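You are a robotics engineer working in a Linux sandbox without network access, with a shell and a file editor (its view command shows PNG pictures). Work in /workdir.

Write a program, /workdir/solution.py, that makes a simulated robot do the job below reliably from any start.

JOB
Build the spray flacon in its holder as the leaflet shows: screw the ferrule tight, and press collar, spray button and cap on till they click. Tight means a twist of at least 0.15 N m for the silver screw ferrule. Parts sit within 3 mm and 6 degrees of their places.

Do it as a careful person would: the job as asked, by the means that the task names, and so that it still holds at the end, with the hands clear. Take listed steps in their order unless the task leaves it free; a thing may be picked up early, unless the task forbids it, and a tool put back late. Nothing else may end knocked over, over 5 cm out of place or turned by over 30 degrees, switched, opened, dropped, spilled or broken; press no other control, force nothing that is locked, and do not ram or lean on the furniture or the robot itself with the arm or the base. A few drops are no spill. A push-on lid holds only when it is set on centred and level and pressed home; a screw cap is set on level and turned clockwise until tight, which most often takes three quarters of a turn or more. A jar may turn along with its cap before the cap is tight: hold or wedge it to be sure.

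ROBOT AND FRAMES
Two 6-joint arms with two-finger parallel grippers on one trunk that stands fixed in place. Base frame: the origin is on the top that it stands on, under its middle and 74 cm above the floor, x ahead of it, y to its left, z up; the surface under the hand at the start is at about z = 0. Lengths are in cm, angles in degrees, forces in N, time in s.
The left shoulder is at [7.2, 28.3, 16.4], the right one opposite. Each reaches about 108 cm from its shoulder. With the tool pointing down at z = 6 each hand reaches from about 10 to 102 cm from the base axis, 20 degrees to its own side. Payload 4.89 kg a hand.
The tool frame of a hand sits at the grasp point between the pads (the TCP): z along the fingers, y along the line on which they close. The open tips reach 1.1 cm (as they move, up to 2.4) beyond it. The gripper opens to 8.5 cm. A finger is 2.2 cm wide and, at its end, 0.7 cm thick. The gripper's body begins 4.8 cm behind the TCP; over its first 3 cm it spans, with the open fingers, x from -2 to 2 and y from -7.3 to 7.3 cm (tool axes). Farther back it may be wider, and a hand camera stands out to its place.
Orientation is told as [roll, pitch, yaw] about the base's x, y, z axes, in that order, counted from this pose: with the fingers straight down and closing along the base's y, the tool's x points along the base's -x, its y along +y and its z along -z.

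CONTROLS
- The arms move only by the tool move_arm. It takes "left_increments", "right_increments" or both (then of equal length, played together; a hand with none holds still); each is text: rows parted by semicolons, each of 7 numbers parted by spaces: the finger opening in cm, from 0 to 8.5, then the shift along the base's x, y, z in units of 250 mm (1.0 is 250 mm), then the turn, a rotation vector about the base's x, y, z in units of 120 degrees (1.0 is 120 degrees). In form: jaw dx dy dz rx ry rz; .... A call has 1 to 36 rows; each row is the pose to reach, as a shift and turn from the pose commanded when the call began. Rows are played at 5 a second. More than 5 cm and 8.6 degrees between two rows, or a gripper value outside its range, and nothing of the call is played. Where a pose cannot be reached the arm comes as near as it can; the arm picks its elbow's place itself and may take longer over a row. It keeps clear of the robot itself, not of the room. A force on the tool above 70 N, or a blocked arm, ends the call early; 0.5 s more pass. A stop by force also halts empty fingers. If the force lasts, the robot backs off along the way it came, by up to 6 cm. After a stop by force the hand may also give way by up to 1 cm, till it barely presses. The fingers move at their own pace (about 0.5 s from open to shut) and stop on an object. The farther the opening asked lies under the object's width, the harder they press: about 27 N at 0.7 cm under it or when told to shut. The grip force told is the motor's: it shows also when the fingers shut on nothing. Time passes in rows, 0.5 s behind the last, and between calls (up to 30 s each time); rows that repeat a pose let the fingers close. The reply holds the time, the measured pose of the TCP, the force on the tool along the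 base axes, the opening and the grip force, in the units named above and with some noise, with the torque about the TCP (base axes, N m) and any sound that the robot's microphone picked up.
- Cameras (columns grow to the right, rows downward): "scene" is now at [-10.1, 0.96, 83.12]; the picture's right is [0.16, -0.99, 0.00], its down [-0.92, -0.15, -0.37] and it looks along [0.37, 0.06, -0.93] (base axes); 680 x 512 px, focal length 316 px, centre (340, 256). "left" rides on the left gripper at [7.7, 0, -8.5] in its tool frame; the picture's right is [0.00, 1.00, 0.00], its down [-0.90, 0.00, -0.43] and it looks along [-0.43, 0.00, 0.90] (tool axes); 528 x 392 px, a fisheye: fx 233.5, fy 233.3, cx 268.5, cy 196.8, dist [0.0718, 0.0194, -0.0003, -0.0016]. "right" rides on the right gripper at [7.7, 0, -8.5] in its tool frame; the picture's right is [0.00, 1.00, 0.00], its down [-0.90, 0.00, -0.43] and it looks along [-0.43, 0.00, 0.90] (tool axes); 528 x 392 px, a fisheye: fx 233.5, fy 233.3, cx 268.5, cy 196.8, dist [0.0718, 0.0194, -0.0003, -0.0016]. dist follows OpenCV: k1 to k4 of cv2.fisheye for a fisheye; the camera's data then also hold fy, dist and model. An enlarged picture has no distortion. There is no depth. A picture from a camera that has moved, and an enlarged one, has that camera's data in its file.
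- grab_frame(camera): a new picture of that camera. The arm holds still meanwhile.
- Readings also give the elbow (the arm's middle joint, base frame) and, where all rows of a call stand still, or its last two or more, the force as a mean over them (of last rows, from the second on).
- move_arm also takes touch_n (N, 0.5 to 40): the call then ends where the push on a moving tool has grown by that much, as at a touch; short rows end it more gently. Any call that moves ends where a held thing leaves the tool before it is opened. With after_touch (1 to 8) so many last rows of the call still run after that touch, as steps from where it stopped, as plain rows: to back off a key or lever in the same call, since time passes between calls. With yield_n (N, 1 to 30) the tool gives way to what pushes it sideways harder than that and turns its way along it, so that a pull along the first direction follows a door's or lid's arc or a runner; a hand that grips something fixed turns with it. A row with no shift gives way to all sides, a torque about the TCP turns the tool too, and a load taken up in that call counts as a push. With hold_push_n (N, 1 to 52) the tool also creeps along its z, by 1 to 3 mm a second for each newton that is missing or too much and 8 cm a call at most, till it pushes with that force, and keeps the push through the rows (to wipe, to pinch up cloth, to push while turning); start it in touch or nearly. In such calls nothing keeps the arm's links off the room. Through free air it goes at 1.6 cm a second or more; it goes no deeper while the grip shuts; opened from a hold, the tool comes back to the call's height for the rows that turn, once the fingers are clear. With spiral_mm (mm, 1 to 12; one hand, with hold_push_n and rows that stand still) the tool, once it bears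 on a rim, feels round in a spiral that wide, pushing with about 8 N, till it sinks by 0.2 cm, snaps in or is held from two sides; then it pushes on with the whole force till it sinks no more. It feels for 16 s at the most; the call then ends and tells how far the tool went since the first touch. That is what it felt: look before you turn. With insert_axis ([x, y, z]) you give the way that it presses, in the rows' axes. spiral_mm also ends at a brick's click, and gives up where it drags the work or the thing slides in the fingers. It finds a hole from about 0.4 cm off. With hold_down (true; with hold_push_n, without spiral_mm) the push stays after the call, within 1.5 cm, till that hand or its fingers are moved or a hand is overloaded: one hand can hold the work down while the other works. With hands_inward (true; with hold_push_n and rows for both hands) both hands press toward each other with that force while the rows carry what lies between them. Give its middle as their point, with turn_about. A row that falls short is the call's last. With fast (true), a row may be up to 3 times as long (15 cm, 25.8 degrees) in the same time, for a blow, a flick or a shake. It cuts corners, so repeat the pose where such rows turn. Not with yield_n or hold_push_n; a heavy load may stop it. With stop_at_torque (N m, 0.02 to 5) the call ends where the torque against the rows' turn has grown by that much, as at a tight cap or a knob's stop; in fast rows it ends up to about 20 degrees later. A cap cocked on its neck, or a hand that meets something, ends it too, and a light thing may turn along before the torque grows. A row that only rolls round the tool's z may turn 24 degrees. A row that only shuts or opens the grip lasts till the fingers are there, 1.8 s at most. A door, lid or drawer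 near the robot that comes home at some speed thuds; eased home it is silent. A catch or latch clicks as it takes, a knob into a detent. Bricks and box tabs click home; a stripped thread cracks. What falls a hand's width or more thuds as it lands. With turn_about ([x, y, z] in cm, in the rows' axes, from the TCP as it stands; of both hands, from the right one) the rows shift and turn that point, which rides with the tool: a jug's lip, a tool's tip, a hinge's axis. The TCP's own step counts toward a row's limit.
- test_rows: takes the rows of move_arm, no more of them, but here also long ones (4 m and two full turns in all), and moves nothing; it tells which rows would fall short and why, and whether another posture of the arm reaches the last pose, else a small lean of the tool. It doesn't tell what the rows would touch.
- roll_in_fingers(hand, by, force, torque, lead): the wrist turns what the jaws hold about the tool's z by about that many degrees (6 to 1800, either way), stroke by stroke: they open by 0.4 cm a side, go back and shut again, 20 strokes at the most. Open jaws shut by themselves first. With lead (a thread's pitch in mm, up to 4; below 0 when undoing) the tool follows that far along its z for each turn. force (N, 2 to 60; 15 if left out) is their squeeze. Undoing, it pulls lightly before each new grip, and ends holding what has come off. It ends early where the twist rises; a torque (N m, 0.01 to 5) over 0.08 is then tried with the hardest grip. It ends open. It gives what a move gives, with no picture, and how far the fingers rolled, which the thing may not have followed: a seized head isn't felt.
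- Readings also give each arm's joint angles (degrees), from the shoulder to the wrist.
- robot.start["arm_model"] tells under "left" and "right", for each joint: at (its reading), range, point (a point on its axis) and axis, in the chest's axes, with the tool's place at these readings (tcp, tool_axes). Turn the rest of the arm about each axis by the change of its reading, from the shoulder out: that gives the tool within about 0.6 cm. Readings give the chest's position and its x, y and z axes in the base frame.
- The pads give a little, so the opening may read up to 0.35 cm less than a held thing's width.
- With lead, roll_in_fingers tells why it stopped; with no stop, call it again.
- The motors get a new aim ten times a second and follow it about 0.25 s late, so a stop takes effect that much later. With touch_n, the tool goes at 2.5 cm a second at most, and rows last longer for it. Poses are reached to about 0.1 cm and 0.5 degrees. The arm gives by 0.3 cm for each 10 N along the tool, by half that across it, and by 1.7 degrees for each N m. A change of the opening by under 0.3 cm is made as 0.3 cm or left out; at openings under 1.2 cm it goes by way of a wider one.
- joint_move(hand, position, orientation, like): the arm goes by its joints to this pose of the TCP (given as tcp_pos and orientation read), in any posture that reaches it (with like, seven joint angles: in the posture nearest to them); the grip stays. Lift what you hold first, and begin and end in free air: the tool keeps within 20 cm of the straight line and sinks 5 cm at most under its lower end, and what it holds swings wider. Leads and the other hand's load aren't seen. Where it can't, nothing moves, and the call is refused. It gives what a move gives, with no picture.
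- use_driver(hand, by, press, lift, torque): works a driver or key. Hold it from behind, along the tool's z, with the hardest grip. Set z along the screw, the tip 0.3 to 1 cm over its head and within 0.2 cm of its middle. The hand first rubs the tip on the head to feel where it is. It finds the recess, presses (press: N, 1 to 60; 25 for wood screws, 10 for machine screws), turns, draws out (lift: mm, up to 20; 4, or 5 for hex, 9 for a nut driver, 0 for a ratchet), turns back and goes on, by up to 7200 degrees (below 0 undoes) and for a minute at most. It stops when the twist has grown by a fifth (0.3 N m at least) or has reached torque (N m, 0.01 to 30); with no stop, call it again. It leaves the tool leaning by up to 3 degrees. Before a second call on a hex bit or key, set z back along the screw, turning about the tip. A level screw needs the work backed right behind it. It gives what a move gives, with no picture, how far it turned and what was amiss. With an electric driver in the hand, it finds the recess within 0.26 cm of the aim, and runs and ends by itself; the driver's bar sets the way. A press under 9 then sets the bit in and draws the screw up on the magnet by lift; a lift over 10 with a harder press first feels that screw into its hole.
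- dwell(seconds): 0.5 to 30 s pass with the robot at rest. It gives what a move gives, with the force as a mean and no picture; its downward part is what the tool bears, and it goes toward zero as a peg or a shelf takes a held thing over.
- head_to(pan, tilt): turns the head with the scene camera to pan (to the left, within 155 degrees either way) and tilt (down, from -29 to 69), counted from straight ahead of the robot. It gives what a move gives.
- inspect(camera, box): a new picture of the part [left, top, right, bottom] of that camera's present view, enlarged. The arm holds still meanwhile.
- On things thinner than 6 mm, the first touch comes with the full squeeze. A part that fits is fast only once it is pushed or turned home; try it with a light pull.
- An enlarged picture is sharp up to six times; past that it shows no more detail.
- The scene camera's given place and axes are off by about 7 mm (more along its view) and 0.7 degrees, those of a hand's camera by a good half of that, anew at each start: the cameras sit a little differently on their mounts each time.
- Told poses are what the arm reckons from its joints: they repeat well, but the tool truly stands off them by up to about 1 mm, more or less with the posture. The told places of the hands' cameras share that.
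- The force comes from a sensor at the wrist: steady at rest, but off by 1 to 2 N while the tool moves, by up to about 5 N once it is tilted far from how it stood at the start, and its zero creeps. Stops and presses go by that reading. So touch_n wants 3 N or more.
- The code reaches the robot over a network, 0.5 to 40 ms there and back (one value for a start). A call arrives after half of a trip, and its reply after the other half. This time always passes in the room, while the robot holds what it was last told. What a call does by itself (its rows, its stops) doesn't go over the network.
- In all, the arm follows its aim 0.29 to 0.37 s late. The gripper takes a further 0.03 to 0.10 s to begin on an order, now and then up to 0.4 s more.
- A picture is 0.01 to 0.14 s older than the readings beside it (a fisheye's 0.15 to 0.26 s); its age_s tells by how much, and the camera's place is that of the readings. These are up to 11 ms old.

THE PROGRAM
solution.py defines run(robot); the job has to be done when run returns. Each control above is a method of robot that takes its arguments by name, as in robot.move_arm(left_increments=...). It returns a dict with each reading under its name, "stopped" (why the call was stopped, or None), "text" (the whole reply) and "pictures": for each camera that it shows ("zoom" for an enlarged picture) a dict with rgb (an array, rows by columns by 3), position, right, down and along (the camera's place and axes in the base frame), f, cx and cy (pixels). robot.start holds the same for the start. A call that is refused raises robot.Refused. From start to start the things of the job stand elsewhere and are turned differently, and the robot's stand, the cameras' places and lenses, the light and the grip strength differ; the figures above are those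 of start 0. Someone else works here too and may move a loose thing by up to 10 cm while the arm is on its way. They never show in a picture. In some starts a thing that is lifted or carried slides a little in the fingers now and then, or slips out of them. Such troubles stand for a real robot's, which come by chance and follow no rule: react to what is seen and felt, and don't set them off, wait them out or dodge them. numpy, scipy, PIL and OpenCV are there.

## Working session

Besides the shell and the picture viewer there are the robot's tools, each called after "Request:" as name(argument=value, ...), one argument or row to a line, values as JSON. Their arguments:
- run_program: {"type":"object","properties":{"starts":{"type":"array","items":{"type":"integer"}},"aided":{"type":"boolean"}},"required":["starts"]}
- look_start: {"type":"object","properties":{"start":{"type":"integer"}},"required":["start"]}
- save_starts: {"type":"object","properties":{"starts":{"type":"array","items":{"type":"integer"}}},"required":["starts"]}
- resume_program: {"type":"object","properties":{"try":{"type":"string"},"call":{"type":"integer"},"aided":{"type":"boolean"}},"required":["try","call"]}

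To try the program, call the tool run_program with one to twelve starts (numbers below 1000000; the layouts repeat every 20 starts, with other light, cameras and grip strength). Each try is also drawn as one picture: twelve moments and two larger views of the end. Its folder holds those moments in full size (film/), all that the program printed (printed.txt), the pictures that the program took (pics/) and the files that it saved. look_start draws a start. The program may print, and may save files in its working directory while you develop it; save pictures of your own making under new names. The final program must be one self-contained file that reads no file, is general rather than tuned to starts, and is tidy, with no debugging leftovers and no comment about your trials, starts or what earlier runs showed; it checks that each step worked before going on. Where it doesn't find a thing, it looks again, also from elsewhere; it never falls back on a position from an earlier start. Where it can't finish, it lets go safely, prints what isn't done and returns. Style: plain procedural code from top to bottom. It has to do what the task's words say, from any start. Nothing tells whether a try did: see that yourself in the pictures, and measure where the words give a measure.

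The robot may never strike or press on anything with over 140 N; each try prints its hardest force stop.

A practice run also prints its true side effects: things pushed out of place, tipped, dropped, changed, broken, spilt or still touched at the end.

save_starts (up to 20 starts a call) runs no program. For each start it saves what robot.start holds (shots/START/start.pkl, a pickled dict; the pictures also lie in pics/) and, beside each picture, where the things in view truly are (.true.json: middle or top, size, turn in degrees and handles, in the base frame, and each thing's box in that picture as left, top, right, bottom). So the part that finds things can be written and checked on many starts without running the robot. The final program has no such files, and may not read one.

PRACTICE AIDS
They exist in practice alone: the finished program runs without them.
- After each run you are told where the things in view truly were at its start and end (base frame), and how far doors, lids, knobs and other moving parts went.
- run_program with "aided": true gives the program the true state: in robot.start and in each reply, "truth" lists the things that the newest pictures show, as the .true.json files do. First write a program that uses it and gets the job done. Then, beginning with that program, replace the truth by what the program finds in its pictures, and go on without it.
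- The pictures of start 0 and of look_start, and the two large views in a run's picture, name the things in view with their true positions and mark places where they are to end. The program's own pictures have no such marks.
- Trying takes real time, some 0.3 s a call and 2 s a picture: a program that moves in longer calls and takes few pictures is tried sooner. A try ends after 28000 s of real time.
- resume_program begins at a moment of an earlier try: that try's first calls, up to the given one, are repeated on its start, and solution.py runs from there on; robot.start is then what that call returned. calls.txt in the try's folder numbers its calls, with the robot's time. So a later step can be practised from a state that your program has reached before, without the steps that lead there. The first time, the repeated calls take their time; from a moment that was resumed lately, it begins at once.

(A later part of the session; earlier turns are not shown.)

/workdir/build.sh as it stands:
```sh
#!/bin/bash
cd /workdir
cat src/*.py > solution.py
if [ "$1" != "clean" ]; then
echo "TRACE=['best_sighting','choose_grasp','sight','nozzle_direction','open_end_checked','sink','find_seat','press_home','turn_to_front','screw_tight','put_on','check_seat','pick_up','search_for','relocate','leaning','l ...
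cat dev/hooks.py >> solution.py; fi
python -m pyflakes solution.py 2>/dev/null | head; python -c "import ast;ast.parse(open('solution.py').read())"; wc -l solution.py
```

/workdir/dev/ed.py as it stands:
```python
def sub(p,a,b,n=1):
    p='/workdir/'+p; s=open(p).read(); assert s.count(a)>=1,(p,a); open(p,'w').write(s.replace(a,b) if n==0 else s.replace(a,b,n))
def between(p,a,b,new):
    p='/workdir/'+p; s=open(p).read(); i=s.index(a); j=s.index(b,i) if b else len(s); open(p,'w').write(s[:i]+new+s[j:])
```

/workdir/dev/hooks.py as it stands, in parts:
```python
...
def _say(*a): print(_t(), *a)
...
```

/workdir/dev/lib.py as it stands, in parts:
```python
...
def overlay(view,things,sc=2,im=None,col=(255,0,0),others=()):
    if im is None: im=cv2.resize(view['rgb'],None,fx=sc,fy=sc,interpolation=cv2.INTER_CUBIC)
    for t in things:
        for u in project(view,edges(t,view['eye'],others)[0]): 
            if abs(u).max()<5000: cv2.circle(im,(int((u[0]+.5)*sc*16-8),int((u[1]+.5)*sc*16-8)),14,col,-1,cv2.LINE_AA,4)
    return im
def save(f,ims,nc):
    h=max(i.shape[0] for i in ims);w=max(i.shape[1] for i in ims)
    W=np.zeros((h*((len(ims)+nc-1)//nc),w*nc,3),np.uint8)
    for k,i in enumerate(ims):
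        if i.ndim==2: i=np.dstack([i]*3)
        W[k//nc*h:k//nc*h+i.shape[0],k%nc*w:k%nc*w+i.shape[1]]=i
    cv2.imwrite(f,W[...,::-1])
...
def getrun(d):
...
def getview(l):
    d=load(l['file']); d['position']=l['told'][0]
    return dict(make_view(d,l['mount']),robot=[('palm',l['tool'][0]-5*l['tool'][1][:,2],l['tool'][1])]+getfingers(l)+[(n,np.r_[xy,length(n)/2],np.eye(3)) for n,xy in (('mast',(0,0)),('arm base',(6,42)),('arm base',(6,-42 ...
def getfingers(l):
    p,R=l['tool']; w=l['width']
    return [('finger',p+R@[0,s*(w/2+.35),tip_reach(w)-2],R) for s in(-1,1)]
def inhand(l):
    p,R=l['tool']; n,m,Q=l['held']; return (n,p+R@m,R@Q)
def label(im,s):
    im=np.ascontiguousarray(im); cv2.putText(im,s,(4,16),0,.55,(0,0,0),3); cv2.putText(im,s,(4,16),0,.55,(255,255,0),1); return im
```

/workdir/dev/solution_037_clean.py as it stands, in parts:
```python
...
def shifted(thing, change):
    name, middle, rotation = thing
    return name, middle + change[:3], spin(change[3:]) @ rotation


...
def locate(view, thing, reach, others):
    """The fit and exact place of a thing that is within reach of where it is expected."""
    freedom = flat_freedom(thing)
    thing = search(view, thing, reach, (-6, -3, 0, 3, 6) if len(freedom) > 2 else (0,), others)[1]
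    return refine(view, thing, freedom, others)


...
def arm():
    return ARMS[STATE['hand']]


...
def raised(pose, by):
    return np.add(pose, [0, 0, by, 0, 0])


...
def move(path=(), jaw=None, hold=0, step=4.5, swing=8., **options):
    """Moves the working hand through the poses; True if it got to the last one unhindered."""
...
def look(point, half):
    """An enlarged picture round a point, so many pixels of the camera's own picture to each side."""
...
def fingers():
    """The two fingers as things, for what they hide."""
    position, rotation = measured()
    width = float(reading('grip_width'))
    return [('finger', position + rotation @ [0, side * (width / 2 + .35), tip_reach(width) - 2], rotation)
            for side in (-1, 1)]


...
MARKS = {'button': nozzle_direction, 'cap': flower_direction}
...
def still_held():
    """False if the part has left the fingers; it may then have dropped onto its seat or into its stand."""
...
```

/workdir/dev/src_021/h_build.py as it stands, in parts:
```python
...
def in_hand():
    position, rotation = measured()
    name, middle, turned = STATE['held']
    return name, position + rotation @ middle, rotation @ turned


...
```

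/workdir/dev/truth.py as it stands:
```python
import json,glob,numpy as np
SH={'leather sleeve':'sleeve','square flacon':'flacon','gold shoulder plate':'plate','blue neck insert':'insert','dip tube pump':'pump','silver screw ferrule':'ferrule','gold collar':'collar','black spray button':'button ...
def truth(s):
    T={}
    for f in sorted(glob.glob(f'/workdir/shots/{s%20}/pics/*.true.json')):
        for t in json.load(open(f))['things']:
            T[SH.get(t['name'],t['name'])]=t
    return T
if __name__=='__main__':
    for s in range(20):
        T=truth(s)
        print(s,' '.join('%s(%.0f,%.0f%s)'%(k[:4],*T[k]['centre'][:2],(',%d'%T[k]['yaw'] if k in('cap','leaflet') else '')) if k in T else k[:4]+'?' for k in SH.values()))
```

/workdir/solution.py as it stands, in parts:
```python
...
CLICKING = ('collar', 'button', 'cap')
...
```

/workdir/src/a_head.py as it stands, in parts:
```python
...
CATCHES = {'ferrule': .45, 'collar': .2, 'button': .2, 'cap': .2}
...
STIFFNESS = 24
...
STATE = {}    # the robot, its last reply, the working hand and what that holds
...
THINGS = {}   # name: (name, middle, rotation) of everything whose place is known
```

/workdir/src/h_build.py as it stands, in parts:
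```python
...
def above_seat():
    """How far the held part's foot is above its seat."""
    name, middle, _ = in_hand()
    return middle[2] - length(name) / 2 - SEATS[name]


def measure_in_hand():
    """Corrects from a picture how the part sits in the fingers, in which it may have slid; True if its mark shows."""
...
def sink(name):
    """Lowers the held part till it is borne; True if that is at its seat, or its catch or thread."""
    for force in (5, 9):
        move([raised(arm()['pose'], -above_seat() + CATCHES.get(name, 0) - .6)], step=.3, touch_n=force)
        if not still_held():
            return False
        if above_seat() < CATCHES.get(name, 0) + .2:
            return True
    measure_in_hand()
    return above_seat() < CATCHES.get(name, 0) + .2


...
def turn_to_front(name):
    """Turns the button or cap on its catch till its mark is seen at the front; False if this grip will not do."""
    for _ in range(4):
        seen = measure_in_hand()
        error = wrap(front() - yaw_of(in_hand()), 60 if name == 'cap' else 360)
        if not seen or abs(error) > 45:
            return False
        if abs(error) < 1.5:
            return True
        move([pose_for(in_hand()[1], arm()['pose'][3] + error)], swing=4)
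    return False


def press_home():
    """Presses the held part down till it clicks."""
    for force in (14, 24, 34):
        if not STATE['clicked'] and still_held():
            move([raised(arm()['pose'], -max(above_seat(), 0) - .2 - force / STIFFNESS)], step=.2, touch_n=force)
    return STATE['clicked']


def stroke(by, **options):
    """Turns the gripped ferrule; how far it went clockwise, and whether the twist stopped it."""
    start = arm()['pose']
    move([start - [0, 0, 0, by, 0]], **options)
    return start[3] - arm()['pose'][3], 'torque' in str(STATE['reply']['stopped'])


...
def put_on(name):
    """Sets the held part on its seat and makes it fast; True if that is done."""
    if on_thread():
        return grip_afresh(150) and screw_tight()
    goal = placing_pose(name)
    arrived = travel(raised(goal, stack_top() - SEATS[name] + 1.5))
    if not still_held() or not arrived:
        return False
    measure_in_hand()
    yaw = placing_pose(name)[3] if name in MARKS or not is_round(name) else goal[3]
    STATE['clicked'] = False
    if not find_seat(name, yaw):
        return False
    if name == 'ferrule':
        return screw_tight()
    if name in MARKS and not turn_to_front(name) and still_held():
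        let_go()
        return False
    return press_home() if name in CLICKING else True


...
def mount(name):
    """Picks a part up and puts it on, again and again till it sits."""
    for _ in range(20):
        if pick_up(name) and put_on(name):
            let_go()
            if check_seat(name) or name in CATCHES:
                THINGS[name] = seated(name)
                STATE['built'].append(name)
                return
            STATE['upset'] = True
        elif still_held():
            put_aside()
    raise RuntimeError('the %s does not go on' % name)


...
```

```bash
cd /workdir && ./build.sh; grep -m3 -A3 "pick_up (flacon) -> True" runs/034_start419/trace.txt | cut -c1-200
```

```text
1764 solution.py
 134.2 pick_up (flacon) -> True
 137.5    mv r [27.97  6.22 12.7  87.73  0.  ] {}  [27.98, 6.27, 12.67] [-0.3, 0.0, 87.9] F [0.1, 0.3, -0.7] T -0.01 w 3.2 32.8 
 137.5 look #18 measure_in_hand
 137.5    in hand flacon@[27.96  6.53 10.34] y91.4 t0.1 d [-0.04  0.    0.02] dyaw 0.7 above 4.64 [([28.0, 6.4, 10.3], 0, -92.0), ([54.4, 7.2, 13.3], 0, -90.0)]
```

Request:
run_program(
  starts=[517],
  aided=true,
)

```text
start 517: the program ran to its end; ended at 475 s after 275 calls; force stops 0; side effects: none; picture: runs/038_start517/film.png
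truly, at the start (base frame, cm): leather sleeve middle [23.7, -21.1, 1.8], turned 56.0 degrees; square flacon middle [19.8, 28.3, 4.5], turned -156.0 degrees; gold shoulder plate middle [9.0, -5.4, 0.6], turned 147.0 degrees; blue neck insert middle [16.4, 8.4, 0.8], turned 128.0 degrees; dip tube pump middle [37.0, 10.5, 5.8], turned -90.0 degrees; silver screw ferrule middle [37.7, 1.1, 1.3], turned -73.0 degrees; gold collar middle [32.5, -23.5, 1.6], turned 126.0 degrees; black spray button middle [42.6, -18.6, 0.7], turned 150.0 degrees; walnut cap middle [38.6, -11.0, 1.9], turned -108.0 degrees; flacon leaflet middle [55.6, -4.6, 13.3], turned -90.0 degrees
truly, at the end (base frame, cm): leather sleeve middle [28.0, -3.5, 2.6], turned 89.0 degrees; square flacon middle [28.0, -3.5, 5.7], turned -92.0 degrees; gold shoulder plate middle [28.0, -3.5, 8.1], turned 88.0 degrees; dip tube pump middle [28.0, -3.6, 7.7], turned -94.0 degrees; silver screw ferrule middle [28.0, -3.5, 10.4], turned -71.0 degrees; gold collar middle [28.0, -3.5, 10.3], turned 141.0 degrees; black spray button middle [28.0, -3.6, 12.9], turned -89.0 degrees; walnut cap middle [28.0, -3.5, 11.8], turned -150.0 degrees; flacon leaflet middle [55.6, -4.6, 13.3], turned -90.0 degrees
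The flacon is built.  [] real 820 cpu 54
```

```bash
cd /workdir && awk '/pick_up \(button\) -> True/{p=1} p{print} /check_seat \(button\)/{exit}' runs/038_start517/trace.txt | grep -v -E "look #|refine" | cut -c1-215
```

```text
 367.3 pick_up (button) -> True
 372.0    mv r [27.99 -3.58 17.22 87.94  0.  ] {}  [28.01, -3.65, 17.18] [0.1, -0.2, 87.7] F [1.0, -1.2, 0.0] T 0.0 w 1.41 32.6 
 372.0    in hand button@[27.97 -3.55 15.01] y179.8 t0.0 d [-0.04  0.   -0.01] dyaw 0.0 above 2.15 [([28.0, -3.6, 15.1], 1, -92.0)]
 373.7    mv r [28.03 -3.58 17.22 87.94  0.  ] {}  [28.01, -3.65, 17.18] [0.1, -0.2, 87.7] F [0.8, -1.0, 0.0] T 0.0 w 1.41 32.8 
 376.2    mv r [28.03 -3.58 14.67 87.94  0.  ] {'touch_n': 5} STOP [28.04, -3.49, 15.1] [0.0, 0.3, 88.2] F [0.9, -1.0, 1.7] T -0.01 w 1.41 32.2 ['stopped in row 9 (right hand): TOUCH; ']
 376.2 sink (button) -> True
 376.2 find_seat (button, 87.94) -> True
 376.2    in hand button@[28.   -3.41 12.91] y-179.7 t0.5 d [-0.01  0.   -0.01] dyaw 0.0 above 0.05 [([28.0, -3.5, 13.0], 1, -92.0)]
 376.2 turn_to_front (button) -> False
 377.9    mv r  {'jaw': 2.78}  [28.04, -3.49, 15.1] [0.0, 0.3, 88.2] F [0.7, -1.0, 0.0] T 0.0 w 2.79 0.1 
 379.2    mv r [28.03 -3.58 19.6  87.94  0.  ] {}  [28.04, -3.56, 19.57] [-0.1, 0.2, 88.2] F [0.6, -1.3, -0.1] T -0.02 w 2.79 0.1 
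 379.2 put_on (button) -> False
 379.2 choose_grasp (button@[28.   -3.41 12.91] y-179.7 t0.5) -> ([28.   -3.41 15.1  90.    0.  ], 1.38)
 381.9    mv r [28.   -3.41 19.08 90.    0.  ] {}  [28.03, -3.4, 19.13] [-0.1, -0.3, 89.8] F [0.1, -0.5, 0.0] T 0.02 w 2.79 0.1 
 381.9 sight (view, button) -> (0.70, button@[28.   -3.51 13.06] y90.2 t0.0)
 381.9 leaning (button@[28.   -3.51 13.06] y90.2 t0.0) -> False
 386.4    mv r [ 28.    -3.41  19.08 -30.     0.  ] {}  [28.02, -3.41, 19.04] [-0.2, 0.1, -29.9] F [0.5, -0.4, 0.0] T 0.0 w 2.79 0.2 
 386.4 find_mark (button) -> True
 386.4 choose_grasp (button@[28.   -3.51 13.06] y178.3 t0.0, 178.33) -> ([28.   -3.51 15.25 -0.    0.  ], 1.38)
 389.9    mv r [28.   -3.51 16.72 -0.    0.  ] {}  [27.99, -3.49, 16.75] [0.1, 0.2, -0.1] F [0.9, -0.6, -0.1] T -0.01 w 2.79 0.1 
 391.6    mv r [28.   -3.51 15.25 -0.    0.  ] {'touch_n': 6}  [27.98, -3.51, 15.27] [0.1, 0.2, -0.1] F [1.0, -0.8, 0.4] T 0.01 w 2.79 0.0 
 391.6 between_fingers (button@[28.   -3.51 13.06] y178.3 t0.0) -> button@[28.01 -3.47 13.06] y178.3 t0.0
 393.0    mv r  {'jaw': 0}  [27.97, -3.52, 15.29] [0.1, 0.2, -0.1] F [1.1, -0.8, 0.7] T 0.01 w 1.41 32.6 
 393.9    mv r [28.   -3.51 16.75 -0.    0.  ] {}  [27.95, -3.53, 16.76] [0.1, 0.2, -0.1] F [0.5, -0.2, -0.7] T -0.02 w 1.41 32.9 
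 393.9 pick_up (button) -> True
 395.5    mv r [27.95 -3.49 17.29  1.58  0.  ] {}  [27.95, -3.54, 17.31] [0.1, 0.1, 1.5] F [0.9, -1.4, -0.6] T -0.02 w 1.41 32.2 
 395.5    in hand button@[27.99 -3.47 15.07] y178.4 t0.1 d [-0.    0.06 -0.01] dyaw -1.6 above 2.21 [([28.0, -3.5, 15.1], 0, -90.0)]
 397.2    mv r [27.95 -3.55 17.29  3.15  0.  ] {}  [27.95, -3.54, 17.3] [0.1, 0.1, 3.0] F [0.4, -0.9, -0.7] T -0.02 w 1.41 32.5 
 399.6    mv r [27.95 -3.55 14.69  3.15  0.  ] {'touch_n': 5} STOP [27.98, -3.49, 15.13] [0.1, 0.1, 3.0] F [1.1, -0.5, -1.4] T 0.0 w 1.41 32.6 ['heard: snap', 'stopped in row 9 (right hand): TOUCH; ']
 399.6 sink (button) -> True
 399.6 find_seat (button, 3.15) -> True
 399.6    in hand button@[28.02 -3.43 12.94] y-179.2 t0.1 d [ 0.   -0.01  0.05] dyaw 1.0 above 0.08 [([28.0, -3.5, 12.9], 0, -89.0)]
 399.6 turn_to_front (button) -> True
 399.6 press_home () -> True
 399.6 put_on (button) -> True
 401.2    mv r  {'jaw': 2.78}  [27.98, -3.52, 15.27] [0.1, 0.1, 3.0] F [1.4, -0.7, -0.6] T -0.01 w 2.75 0.1 
 402.5    mv r [27.95 -3.55 19.63  3.15  0.  ] {}  [27.95, -3.54, 19.81] [0.1, 0.1, 3.0] F [0.6, -0.4, 0.0] T -0.03 w 2.75 0.1 
 402.5 check_seat (button) -> True
```

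```bash
cd /workdir && python - <<'E'
exec(open('dev/ed.py').read())
sub('src/h_build.py','''    """Lowers the held part till it is borne; True if that is at its seat, or its catch or thread."""
    for force in (5, 9):
        move([raised(arm()['pose'], -above_seat() + CATCHES.get(name, 0) - .6)], step=.3, touch_n=force)
''','''    """Lowers the held part till it is borne; True if that is at its seat, or its catch or thread.

    The button and the cap go no deeper than their catch, since they may still have to be turned.
    """
    beyond = 0 if name in MARKS else .6
    for force in (5, 9):
        move([raised(arm()['pose'], CATCHES.get(name, 0) - above_seat() - beyond)], step=.3, touch_n=force)
''')
sub('src/h_build.py','''    for _ in range(4):
        seen = measure_in_hand()
''','''    for _ in range(4):
        if STATE['clicked']:
            return True
        seen = measure_in_hand()
''')
between('src/h_build.py','def press_home():','def stroke(','''def withstands_pull():
    """Lifts the held part a little and lowers it again; True if it is fast, so that the flacon rose with it."""
    start, plate = arm()['pose'], THINGS['plate']
    move([raised(start, 1)], step=.4, hold=2)
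    view = look(plate[1], 90)
    stayed, rose = (locate(view, shifted(plate, [0, 0, lift, 0, 0, 0]), .15, fingers() + [in_hand()])[0]
                    for lift in (0, .9))
    move([start], step=.3, touch_n=5)
    return rose > stayed


def press_home():
    """Presses the held part down till it clicks; where no click is heard, a light pull tells if it is home."""
    for force in (14, 24, 34):
        if not STATE['clicked'] and still_held():
            move([raised(arm()['pose'], -max(above_seat(), 0) - .2 - force / STIFFNESS)], step=.2, touch_n=force)
    return still_held() and (STATE['clicked'] or withstands_pull())


''')
sub('src/h_build.py',"    STATE['clicked'] = False\n    if not find_seat","    if not find_seat")
sub('src/h_build.py','''again and again till it sits."""
''','''again and again till it sits."""
    STATE['clicked'] = False
''')
E
sed -n '/^def sink/,/^def stroke/p;/^def put_on/,/^def check_seat/p;/^def mount/,/^def set_up/p' src/h_build.py
```

```text
def sink(name):
    """Lowers the held part till it is borne; True if that is at its seat, or its catch or thread.

    The button and the cap go no deeper than their catch, since they may still have to be turned.
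    """
    beyond = 0 if name in MARKS else .6
    for force in (5, 9):
        move([raised(arm()['pose'], CATCHES.get(name, 0) - above_seat() - beyond)], step=.3, touch_n=force)
        if not still_held():
            return False
        if above_seat() < CATCHES.get(name, 0) + .2:
            return True
    measure_in_hand()
    return above_seat() < CATCHES.get(name, 0) + .2


def find_seat(name, yaw):
    """Sinks the held part onto its seat; where it catches on a rim, tries again beside that place."""
    for dx, dy in ((0, 0), (0, 0), (.1, 0), (-.1, 0), (0, .1), (0, -.1)):
        goal = pose_for(seated(name)[1] + [dx, dy, 0], yaw)
        glide([at_height(goal, arm()['pose'][2])])
        if sink(name):
            return True
        if not still_held():
            return False
        move([raised(arm()['pose'], .3)])
    move([at_height(pose_for(seated(name)[1], yaw), arm()['pose'][2])])
    move(hold=3, hold_push_n=8, spiral_mm=4)
    return still_held() and sink(name)


def turn_to_front(name):
    """Turns the button or cap on its catch till its mark is seen at the front; False if this grip will not do."""
    for _ in range(4):
        if STATE['clicked']:
            return True
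        seen = measure_in_hand()
        error = wrap(front() - yaw_of(in_hand()), 60 if name == 'cap' else 360)
        if not seen or abs(error) > 45:
            return False
        if abs(error) < 1.5:
            return True
        move([pose_for(in_hand()[1], arm()['pose'][3] + error)], swing=4)
    return False


def withstands_pull():
    """Lifts the held part a little and lowers it again; True if it is fast, so that the flacon rose with it."""
    start, plate = arm()['pose'], THINGS['plate']
    move([raised(start, 1)], step=.4, hold=2)
    view = look(plate[1], 90)
    stayed, rose = (locate(view, shifted(plate, [0, 0, lift, 0, 0, 0]), .15, fingers() + [in_hand()])[0]
                    for lift in (0, .9))
    move([start], step=.3, touch_n=5)
    return rose > stayed


def press_home():
    """Presses the held part down till it clicks; where no click is heard, a light pull tells if it is home."""
    for force in (14, 24, 34):
        if not STATE['clicked'] and still_held():
            move([raised(arm()['pose'], -max(above_seat(), 0) - .2 - force / STIFFNESS)], step=.2, touch_n=force)
    return still_held() and (STATE['clicked'] or withstands_pull())


def stroke(by, **options):
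def put_on(name):
    """Sets the held part on its seat and makes it fast; True if that is done."""
    if on_thread():
        return grip_afresh(150) and screw_tight()
    goal = placing_pose(name)
    arrived = travel(raised(goal, stack_top() - SEATS[name] + 1.5))
    if not still_held() or not arrived:
        return False
    measure_in_hand()
    yaw = placing_pose(name)[3] if name in MARKS or not is_round(name) else goal[3]
    if not find_seat(name, yaw):
        return False
    if name == 'ferrule':
        return screw_tight()
    if name in MARKS and not turn_to_front(name) and still_held():
        let_go()
        return False
    return press_home() if name in CLICKING else True


def check_seat(name):
def mount(name):
    """Picks a part up and puts it on, again and again till it sits."""
    STATE['clicked'] = False
    for _ in range(20):
        if pick_up(name) and put_on(name):
            let_go()
            if check_seat(name) or name in CATCHES:
                THINGS[name] = seated(name)
                STATE['built'].append(name)
                return
            STATE['upset'] = True
        elif still_held():
            put_aside()
    raise RuntimeError('the %s does not go on' % name)


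def set_up(robot):
```

```bash
cd /workdir && cat > dev/stress.py <<'E'

# ================= STRESS (dev) =================
PLAN = {}
def _plan():
    if not PLAN:
        rng = np.random.default_rng(int(STATE['robot'].start['pictures']['left']['rgb'].sum()) % 100000)
        deaf, soft = rng.permutation(CLICKING)[:2]
        PLAN.update(blind=True, deaf=str(deaf), soft=str(soft) if rng.random() < .5 else None, early=rng.random() < .4)
        STATE['drops'] = str(PLAN)
    return PLAN
_cg = choose_grasp
def choose_grasp(thing, nozzle=None):
    if nozzle is not None and _plan()['blind']:
        PLAN['blind'] = False; nozzle = nozzle + (90 if nozzle % 2 < 1 else -90)
    return _cg(thing, nozzle)
_mv2 = move
def move(path=(), **k):
    r = _mv2(path, **k)
    if STATE['held'] and STATE['held'][0] == _plan()['deaf']: STATE['clicked'] = False
    return r
_ph = press_home
def press_home():
    if STATE['held'] and STATE['held'][0] == _plan()['soft'] and not STATE['clicked']:
        PLAN['soft'] = None; return withstands_pull()
    return _ph()
_sink = sink
def sink(name):
    r = _sink(name)
    if r and name == 'button' and _plan()['early']:
        PLAN['early'] = False; move([raised(arm()['pose'], -.9)], step=.2, touch_n=14)
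    return r
_wp = withstands_pull
def withstands_pull():
    r = _wp(); _say('PULL', STATE['held'][0], r); return r
E
./build.sh; cat dev/stress.py >> solution.py
```

```text
1781 solution.py
```

Request:
run_program(
  starts=[517,519,600,603,606,609,612,615],
  aided=true,
)

```text
start 517: the program ran to its end; ended at 428 s after 233 calls; force stops 0; side effects: none; picture: runs/039_start517/film.png
truly, at the start (base frame, cm): leather sleeve middle [23.7, -21.1, 1.8], turned 56.0 degrees; square flacon middle [19.8, 28.3, 4.5], turned -156.0 degrees; gold shoulder plate middle [9.0, -5.4, 0.6], turned 147.0 degrees; blue neck insert middle [16.4, 8.4, 0.8], turned 128.0 degrees; dip tube pump middle [37.0, 10.5, 5.8], turned -90.0 degrees; silver screw ferrule middle [37.7, 1.1, 1.3], turned -73.0 degrees; gold collar middle [32.5, -23.5, 1.6], turned 126.0 degrees; black spray button middle [42.6, -18.6, 0.7], turned 150.0 degrees; walnut cap middle [38.6, -11.0, 1.9], turned -108.0 degrees; flacon leaflet middle [55.6, -4.6, 13.3], turned -90.0 degrees
truly, at the end (base frame, cm): leather sleeve middle [28.0, -3.5, 2.6], turned 89.0 degrees; square flacon middle [28.0, -3.6, 5.7], turned -91.0 degrees; gold shoulder plate middle [28.0, -3.6, 8.1], turned 89.0 degrees; dip tube pump middle [28.1, -3.6, 7.7], turned -90.0 degrees; silver screw ferrule middle [28.0, -3.6, 10.4], turned 19.0 degrees; gold collar middle [28.0, -3.6, 10.3], turned 141.0 degrees; black spray button middle [28.1, -3.6, 12.9], turned -94.0 degrees; walnut cap middle [28.0, -3.6, 11.8], turned -150.0 degrees; flacon leaflet middle [55.6, -4.6, 13.3], turned -90.0 degrees
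The flacon is built. {'blind': True, 'deaf': 'collar', 'soft': None, 'early': True} [] real 751 cpu 49

start 519: the program ran to its end; ended at 1215 s after 670 calls; force stops 1, the hardest at 70 N; side effects: none; picture: runs/039_start519/film.png
truly, at the start (base frame, cm): leather sleeve middle [21.7, 30.3, 1.8], turned 11.0 degrees; square flacon middle [26.6, 15.1, 4.5], turned -19.0 degrees; gold shoulder plate middle [17.2, -2.1, 0.6], turned -123.0 degrees; blue neck insert middle [16.8, 8.0, 0.8], turned -40.0 degrees; dip tube pump middle [37.0, 20.5, 5.8], turned -90.0 degrees; silver screw ferrule middle [14.0, 16.5, 1.3], turned -161.0 degrees; gold collar middle [26.3, -6.8, 1.6], turned 77.0 degrees; black spray button middle [33.2, 18.5, 0.7], turned -136.0 degrees; walnut cap middle [11.2, -19.3, 1.9], turned -171.0 degrees; red hose coupling middle [32.9, 48.5, 0.8], turned -90.0 degrees; flacon leaflet middle [54.4, 7.2, 13.3], turned -90.0 degrees; red hose coupling middle [32.9, 58.5, 0.8], turned -90.0 degrees; blue hose coupling middle [32.9, 66.5, 0.8], turned -90.0 degrees
truly, at the end (base frame, cm): leather sleeve middle [28.0, 6.5, 2.6], turned 90.0 degrees; square flacon middle [29.9, -18.5, 1.8], turned -120.0 degrees; gold shoulder plate middle [32.0, -19.7, 2.0], turned -120.0 degrees; blue neck insert middle [33.6, -20.6, 2.0], turned -113.0 degrees; dip tube pump middle [31.7, -19.5, 1.8], turned -119.0 degrees; silver screw ferrule middle [34.0, -20.8, 2.0], turned -117.0 degrees; gold collar middle [34.5, -21.1, 2.0], turned 60.0 degrees; black spray button middle [36.1, -22.1, 2.1], turned -119.0 degrees; walnut cap middle [36.0, -22.0, 1.9], turned -119.0 degrees; flacon leaflet middle [54.4, 7.2,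 13.3], turned -90.0 degrees
Stopped: the cap does not go on.
Not mounted: cap. {'blind': True, 'deaf': 'cap', 'soft': 'collar', 'early': True} [] real 2449 cpu 289

start 600: the program ran to its end; ended at 877 s after 506 calls; force stops 4, the hardest at 78 N; side effects: none; picture: runs/039_start600/film.png
truly, at the start (base frame, cm): leather sleeve middle [25.2, 13.1, 1.8], turned -178.0 degrees; square flacon middle [35.7, -6.0, 4.5], turned -8.0 degrees; gold shoulder plate middle [41.0, 0.1, 0.6], turned 173.0 degrees; blue neck insert middle [27.6, 18.5, 0.8], turned 151.0 degrees; dip tube pump middle [42.0, 20.5, 5.8], turned -90.0 degrees; silver screw ferrule middle [23.6, -8.2, 1.3], turned -94.0 degrees; gold collar middle [23.8, 0.2, 1.6], turned -23.0 degrees; black spray button middle [15.5, 6.0, 0.7], turned -8.0 degrees; walnut cap middle [37.0, -20.8, 1.9], turned 65.0 degrees; flacon leaflet middle [56.2, 7.8, 13.3], turned -90.0 degrees; red hose coupling middle [37.9, 48.5, 0.8], turned -90.0 degrees
truly, at the end (base frame, cm): leather sleeve middle [33.0, 6.5, 2.6], turned 90.0 degrees; square flacon middle [42.3, -2.4, 4.5], turned 46.0 degrees; gold shoulder plate middle [42.3, -2.4, 6.9], turned -134.0 degrees; blue neck insert middle [42.3, -2.4, 8.8], turned -74.0 degrees; dip tube pump middle [42.3, -2.4, 6.5], turned 44.0 degrees; silver screw ferrule middle [42.3, -2.4, 9.2], turned -43.0 degrees; gold collar middle [42.3, -2.4, 9.1], turned 105.0 degrees; black spray button middle [42.3, -2.4, 11.7], turned 46.0 degrees; walnut cap middle [42.3, -2.4, 10.6], turned 136.0 degrees
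Stopped: the cap is not to be found.
Not mounted: cap. {'blind': True, 'deaf': 'cap', 'soft': 'collar', 'early': False} ['cap'] real 1565 cpu 179

start 603: the program ran to its end; ended at 704 s after 427 calls; force stops 2, the hardest at 70 N; side effects: none; picture: runs/039_start603/film.png
truly, at the start (base frame, cm): leather sleeve middle [46.9, 22.2, 1.8], turned -5.0 degrees; square flacon middle [24.5, 23.1, 4.5], turned 104.0 degrees; gold shoulder plate middle [4.2, 9.9, 0.6], turned -57.0 degrees; blue neck insert middle [37.5, 12.8, 0.8], turned -28.0 degrees; dip tube pump middle [37.0, 20.5, 5.8], turned -90.0 degrees; silver screw ferrule middle [14.7, -6.1, 1.3], turned 178.0 degrees; gold collar middle [15.4, -13.1, 1.6], turned 135.0 degrees; black spray button middle [30.8, -24.4, 0.7], turned 131.0 degrees; walnut cap middle [16.5, 6.8, 1.9], turned -53.0 degrees; flacon leaflet middle [53.9, -6.6, 13.3], turned -88.0 degrees; red hose coupling middle [32.9, 48.5, 0.8], turned -90.0 degrees; red hose coupling middle [32.9, 58.5, 0.8], turned -90.0 degrees; blue hose coupling middle [32.9, 66.5, 0.8], turned -90.0 degrees
truly, at the end (base frame, cm): leather sleeve middle [28.1, 6.5, 2.6], turned -90.0 degrees; square flacon middle [20.7, 8.2, 3.4], turned -115.0 degrees; gold shoulder plate middle [22.7, 7.3, 4.5], turned 65.0 degrees; blue neck insert middle [24.2, 6.6, 5.5], turned 103.0 degrees; dip tube pump middle [22.4, 7.5, 4.4], turned 64.0 degrees; gold collar middle [24.4, 6.5, 5.6], turned -91.0 degrees; walnut cap middle [25.6, 5.9, 6.3], turned 98.0 degrees; flacon leaflet middle [53.9, -6.6, 13.3], turned -88.0 degrees
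Stopped: the cap is not to be found.
Not mounted: cap. {'blind': True, 'deaf': 'cap', 'soft': 'button', 'early': True} ['cap'] real 1315 cpu 134

start 606: the program ran to its end; ended at 486 s after 284 calls; force stops 0; side effects: none; picture: runs/039_start606/film.png
truly, at the start (base frame, cm): leather sleeve middle [40.0, 13.8, 1.8], turned -149.0 degrees; square flacon middle [20.6, 3.8, 4.5], turned 81.0 degrees; gold shoulder plate middle [36.4, 27.1, 0.6], turned -75.0 degrees; blue neck insert middle [24.6, 17.9, 0.8], turned 117.0 degrees; dip tube pump middle [47.0, 10.5, 5.8], turned -90.0 degrees; silver screw ferrule middle [29.8, -1.7, 1.3], turned 49.0 degrees; gold collar middle [22.8, -22.6, 1.6], turned 90.0 degrees; walnut cap middle [21.2, -3.9, 1.9], turned 126.0 degrees; flacon leaflet middle [60.3, 2.3, 13.3], turned -89.0 degrees; red hose coupling middle [42.9, 38.5, 0.8], turned -90.0 degrees; red hose coupling middle [42.9, 48.5, 0.8], turned -90.0 degrees; blue hose coupling middle [42.9, 56.5, 0.8], turned -90.0 degrees
truly, at the end (base frame, cm): leather sleeve middle [38.0, -3.5, 2.6], turned -90.0 degrees; square flacon middle [38.0, -3.4, 5.7], turned 90.0 degrees; gold shoulder plate middle [38.0, -3.4, 8.1], turned -90.0 degrees; blue neck insert middle [38.0, -3.4, 10.0], turned 134.0 degrees; dip tube pump middle [38.0, -3.4, 7.7], turned -88.0 degrees; silver screw ferrule middle [38.0, -3.4, 10.4], turned -108.0 degrees; gold collar middle [38.0, -3.4, 10.3], turned 31.0 degrees; walnut cap middle [38.0, -3.4, 11.8], turned 150.0 degrees; flacon leaflet middle [60.3, 2.3, 13.3], turned -89.0 degrees
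The flacon is built. {'blind': True, 'deaf': 'button', 'soft': None, 'early': True} [] real 919 cpu 56

start 609: the program ran to its end; ended at 1066 s after 562 calls; force stops 0; side effects: none; picture: runs/039_start609/film.png
truly, at the start (base frame, cm): leather sleeve middle [33.1, -7.9, 1.8], turned 91.0 degrees; square flacon middle [42.9, 20.7, 4.5], turned -48.0 degrees; gold shoulder plate middle [10.6, -0.9, 0.6], turned 142.0 degrees; blue neck insert middle [20.8, 3.8, 0.8], turned -80.0 degrees; dip tube pump middle [32.0, 5.5, 5.8], turned -90.0 degrees; silver screw ferrule middle [6.1, -9.0, 1.3], turned -61.0 degrees; gold collar middle [4.4, -21.1, 1.6], turned 46.0 degrees; black spray button middle [33.2, -17.9, 0.7], turned -165.0 degrees; walnut cap middle [17.9, -23.0, 1.9], turned -72.0 degrees; flacon leaflet middle [48.7, -7.9, 13.3], turned -92.0 degrees
truly, at the end (base frame, cm): leather sleeve middle [23.0, -8.5, 2.6], turned 90.0 degrees; square flacon middle [23.0, -8.6, 5.7], turned -90.0 degrees; gold shoulder plate middle [23.0, -8.6, 8.1], turned -91.0 degrees; blue neck insert middle [23.0, -8.6, 10.0], turned -79.0 degrees; dip tube pump middle [23.0, -8.6, 7.7], turned -104.0 degrees; gold collar middle [23.0, -8.6, 10.3], turned -57.0 degrees; black spray button middle [23.0, -8.6, 12.9], turned -89.0 degrees; walnut cap middle [23.0, -8.6, 11.8], turned 30.0 degrees; flacon leaflet middle [48.7, -7.9, 13.3], turned -92.0 degrees
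The flacon is built. {'blind': True, 'deaf': 'collar', 'soft': 'button', 'early': False} ['plate', 'ferrule', 'cap'] real 1913 cpu 235

start 612: the program ran to its end; ended at 714 s after 409 calls; force stops 2, the hardest at 80 N; side effects: none; picture: runs/039_start612/film.png
truly, at the start (base frame, cm): leather sleeve middle [26.8, 19.3, 1.8], turned -24.0 degrees; square flacon middle [41.4, -0.8, 4.5], turned -44.0 degrees; gold shoulder plate middle [35.2, 32.4, 0.6], turned 159.0 degrees; blue neck insert middle [14.8, 19.3, 0.8], turned -160.0 degrees; dip tube pump middle [47.0, 25.5, 5.8], turned -90.0 degrees; silver screw ferrule middle [29.7, 9.3, 1.3], turned -80.0 degrees; gold collar middle [17.9, -14.9, 1.6], turned 132.0 degrees; black spray button middle [46.5, 10.2, 0.7], turned 162.0 degrees; walnut cap middle [49.6, -2.8, 1.9], turned 140.0 degrees; flacon leaflet middle [65.3, 10.3, 13.3], turned -90.0 degrees; red hose coupling middle [42.9, 53.5, 0.8], turned -90.0 degrees; red hose coupling middle [42.9, 63.5, 0.8], turned -90.0 degrees; blue hose coupling middle [42.9, 71.5, 0.8], turned -90.0 degrees
truly, at the end (base frame, cm): leather sleeve middle [38.0, 11.5, 2.6], turned -90.0 degrees; square flacon middle [47.6, 0.6, 2.6], turned 166.0 degrees; gold shoulder plate middle [49.9, 0.0, 2.8], turned -14.0 degrees; blue neck insert middle [51.8, -0.5, 2.8], turned 77.0 degrees; dip tube pump middle [49.6, 0.1, 2.6], turned 90.0 degrees; silver screw ferrule middle [52.2, -0.6, 2.8], turned 74.0 degrees; gold collar middle [52.0, -0.6, 2.8], turned -102.0 degrees; black spray button middle [54.6, -1.2, 2.9], turned -136.0 degrees; walnut cap middle [53.5, -0.9, 2.9], turned -94.0 degrees
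Stopped: the cap is not to be found.
Not mounted: cap. {'blind': True, 'deaf': 'cap', 'soft': None, 'early': False} ['pump', 'cap'] real 1232 cpu 142

start 615: the program ran to its end; ended at 435 s after 233 calls; force stops 0; side effects: none; picture: runs/039_start615/film.png
truly, at the start (base frame, cm): leather sleeve middle [24.4, -14.9, 1.8], turned 127.0 degrees; square flacon middle [38.0, 6.7, 4.5], turned 108.0 degrees; gold shoulder plate middle [49.6, 18.8, 0.6], turned -88.0 degrees; blue neck insert middle [43.6, 17.4, 0.8], turned 96.0 degrees; dip tube pump middle [47.0, 5.5, 5.8], turned -90.0 degrees; silver screw ferrule middle [30.1, -31.1, 1.3], turned 86.0 degrees; gold collar middle [50.7, -23.5, 1.6], turned 46.0 degrees; black spray button middle [17.4, -15.4, 0.7], turned 152.0 degrees; walnut cap middle [42.5, -34.9, 1.9], turned -55.0 degrees; flacon leaflet middle [65.2, -17.7, 13.3], turned -91.0 degrees; red hose coupling middle [42.9, 33.5, 0.8], turned -90.0 degrees; red hose coupling middle [42.9, 43.5, 0.8], turned -90.0 degrees
truly, at the end (base frame, cm): leather sleeve middle [38.0, -8.5, 2.6], turned 90.0 degrees; square flacon middle [38.0, -8.4, 5.7], turned 90.0 degrees; gold shoulder plate middle [38.0, -8.4, 8.1], turned -90.0 degrees; blue neck insert middle [38.0, -8.5, 10.0], turned 95.0 degrees; dip tube pump middle [38.0, -8.5, 7.7], turned -93.0 degrees; silver screw ferrule middle [38.0, -8.4, 10.4], turned -104.0 degrees; gold collar middle [38.0, -8.4, 10.3], turned 46.0 degrees; black spray button middle [38.0, -8.5, 12.9], turned -88.0 degrees; walnut cap middle [38.0, -8.4, 11.8], turned -30.0 degrees; flacon leaflet middle [65.2, -17.7, 13.3], turned -91.0 degrees
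The flacon is built. {'blind': True, 'deaf': 'collar', 'soft': None, 'early': True} [] real 727 cpu 47
```

```bash
cd /workdir && grep -B6 PULL runs/039_*/trace.txt | grep -E "PULL|refine" | cut -c6-150; cat > dev/t62.py <<'E'
exec(open('/workdir/dev/lib.py').read())
ims=[]
for d in sorted(glob.glob('/workdir/runs/039*')):
    run=d.split('/')[-1]; L=getrun(run)
    for i,l in enumerate(L):
        if l['who']=='withstands_pull':
            v=getview(l); t=inhand(l); o=getfingers(l)+[t]
            im=overlay(v,[l['things']['plate']],1,others=o); im=overlay(v,[shifted(l['things']['plate'],[0,0,.9,0,0,0])],1,im,(0,0,255),others=o)
            tr=[x['centre'][2] for x in l['truth'] if 'plate' in x['name']]
            ims.append(label(cv2.resize(im,(380,380),interpolation=cv2.INTER_AREA),'%s %s plate z %s'%(run[-3:],t[0],tr)))
save('/workdir/pics/show.png',ims[:12],4)
E
python dev/t62.py
```

```text
039_start517/trace.txt- 305.5    refine <genexpr> 0.35 plate@[28.17 -3.33  8.1 ] y90.1 t0.0 d [0.03 0.   0.  ]
039_start517/trace.txt- 305.5    refine <genexpr> 0.67 plate@[28.09 -3.56  9.  ] y89.0 t0.0 d [-0.02 -0.01  0.  ]
039_start517/trace.txt: 307.2 PULL collar True
039_start519/trace.txt- 301.0    refine <genexpr> 0.59 plate@[27.95  6.45  8.1 ] y89.5 t0.0 d [0.   0.02 0.  ]
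039_start519/trace.txt- 301.0    refine <genexpr> 0.21 plate@[27.88  6.28  9.  ] y89.8 t0.0 d [0.02 0.02 0.  ]
039_start519/trace.txt: 302.7 PULL collar False
039_start519/trace.txt- 500.4    refine <genexpr> 0.64 plate@[27.96  6.61  8.1 ] y88.5 t0.0 d [0.03 0.09 0.  ]
039_start519/trace.txt- 500.4    refine <genexpr> 0.42 plate@[27.72  6.65  9.  ] y84.9 t0.0 d [0.01 0.09 0.  ]
039_start519/trace.txt: 501.6 PULL cap False
039_start600/trace.txt- 331.3    refine <genexpr> 0.56 plate@[32.94  6.58  8.1 ] y89.4 t0.0 d [-0.07 -0.02  0.  ]
039_start600/trace.txt- 331.3    refine <genexpr> 0.22 plate@[33.07  6.64  9.  ] y96.0 t0.0 d [-0.04 -0.06  0.  ]
039_start600/trace.txt: 333.1 PULL collar False
039_start600/trace.txt- 541.9    refine <genexpr> 0.62 plate@[33.    6.65  8.1 ] y89.7 t0.0 d [0.01 0.01 0.  ]
039_start600/trace.txt- 541.9    refine <genexpr> 0.32 plate@[32.92  6.72  9.  ] y97.2 t0.0 d [-0.01  0.04  0.  ]
039_start600/trace.txt: 543.1 PULL cap False
039_start603/trace.txt- 397.9    refine <genexpr> 0.61 plate@[28.14  6.36  8.1 ] y88.9 t0.0 d [0.06 0.04 0.  ]
039_start603/trace.txt- 397.9    refine <genexpr> 0.51 plate@[27.96  6.41  9.  ] y84.8 t0.0 d [-0.01  0.    0.  ]
039_start603/trace.txt: 399.0 PULL cap False
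039_start606/trace.txt- 430.4    refine <genexpr> 0.40 plate@[38.08 -3.23  8.1 ] y89.9 t0.0 d [-0.02  0.08  0.  ]
039_start606/trace.txt- 430.4    refine <genexpr> 0.52 plate@[38.19 -3.39  9.  ] y91.3 t0.0 d [0.03 0.05 0.  ]
039_start606/trace.txt: 432.1 PULL button True
039_start609/trace.txt- 798.4    refine <genexpr> 0.50 plate@[23.27 -8.62  8.1 ] y89.4 t0.0 d [-0.   -0.01  0.  ]
039_start609/trace.txt- 798.4    refine <genexpr> 0.58 plate@[23.05 -8.51  9.  ] y88.9 t0.0 d [ 0.09 -0.02  0.  ]
039_start609/trace.txt: 800.1 PULL collar True
039_start609/trace.txt- 864.5    refine <genexpr> 0.53 plate@[23.03 -8.55  8.1 ] y89.3 t0.0 d [-0.02  0.    0.  ]
039_start609/trace.txt- 864.5    refine <genexpr> 0.23 plate@[23.04 -8.47  9.  ] y87.2 t0.0 d [-0.01  0.02  0.  ]
039_start609/trace.txt: 866.2 PULL button False
039_start612/trace.txt- 484.1    refine <genexpr> 0.60 plate@[38.14 11.56  8.1 ] y89.8 t0.0 d [-0.   -0.01  0.  ]
039_start612/trace.txt- 484.1    refine <genexpr> 0.59 plate@[38.15 11.7   9.  ] y89.9 t0.0 d [0.04 0.05 0.  ]
039_start612/trace.txt: 485.4 PULL cap False
039_start615/trace.txt- 303.6    refine <genexpr> 0.51 plate@[37.89 -8.48  8.1 ] y88.6 t0.0 d [-0.    0.07  0.  ]
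039_start615/trace.txt- 303.6    refine <genexpr> 0.60 plate@[37.95 -8.49  9.  ] y89.0 t0.0 d [-0.01  0.    0.  ]
039_start615/trace.txt: 305.4 PULL collar True
```

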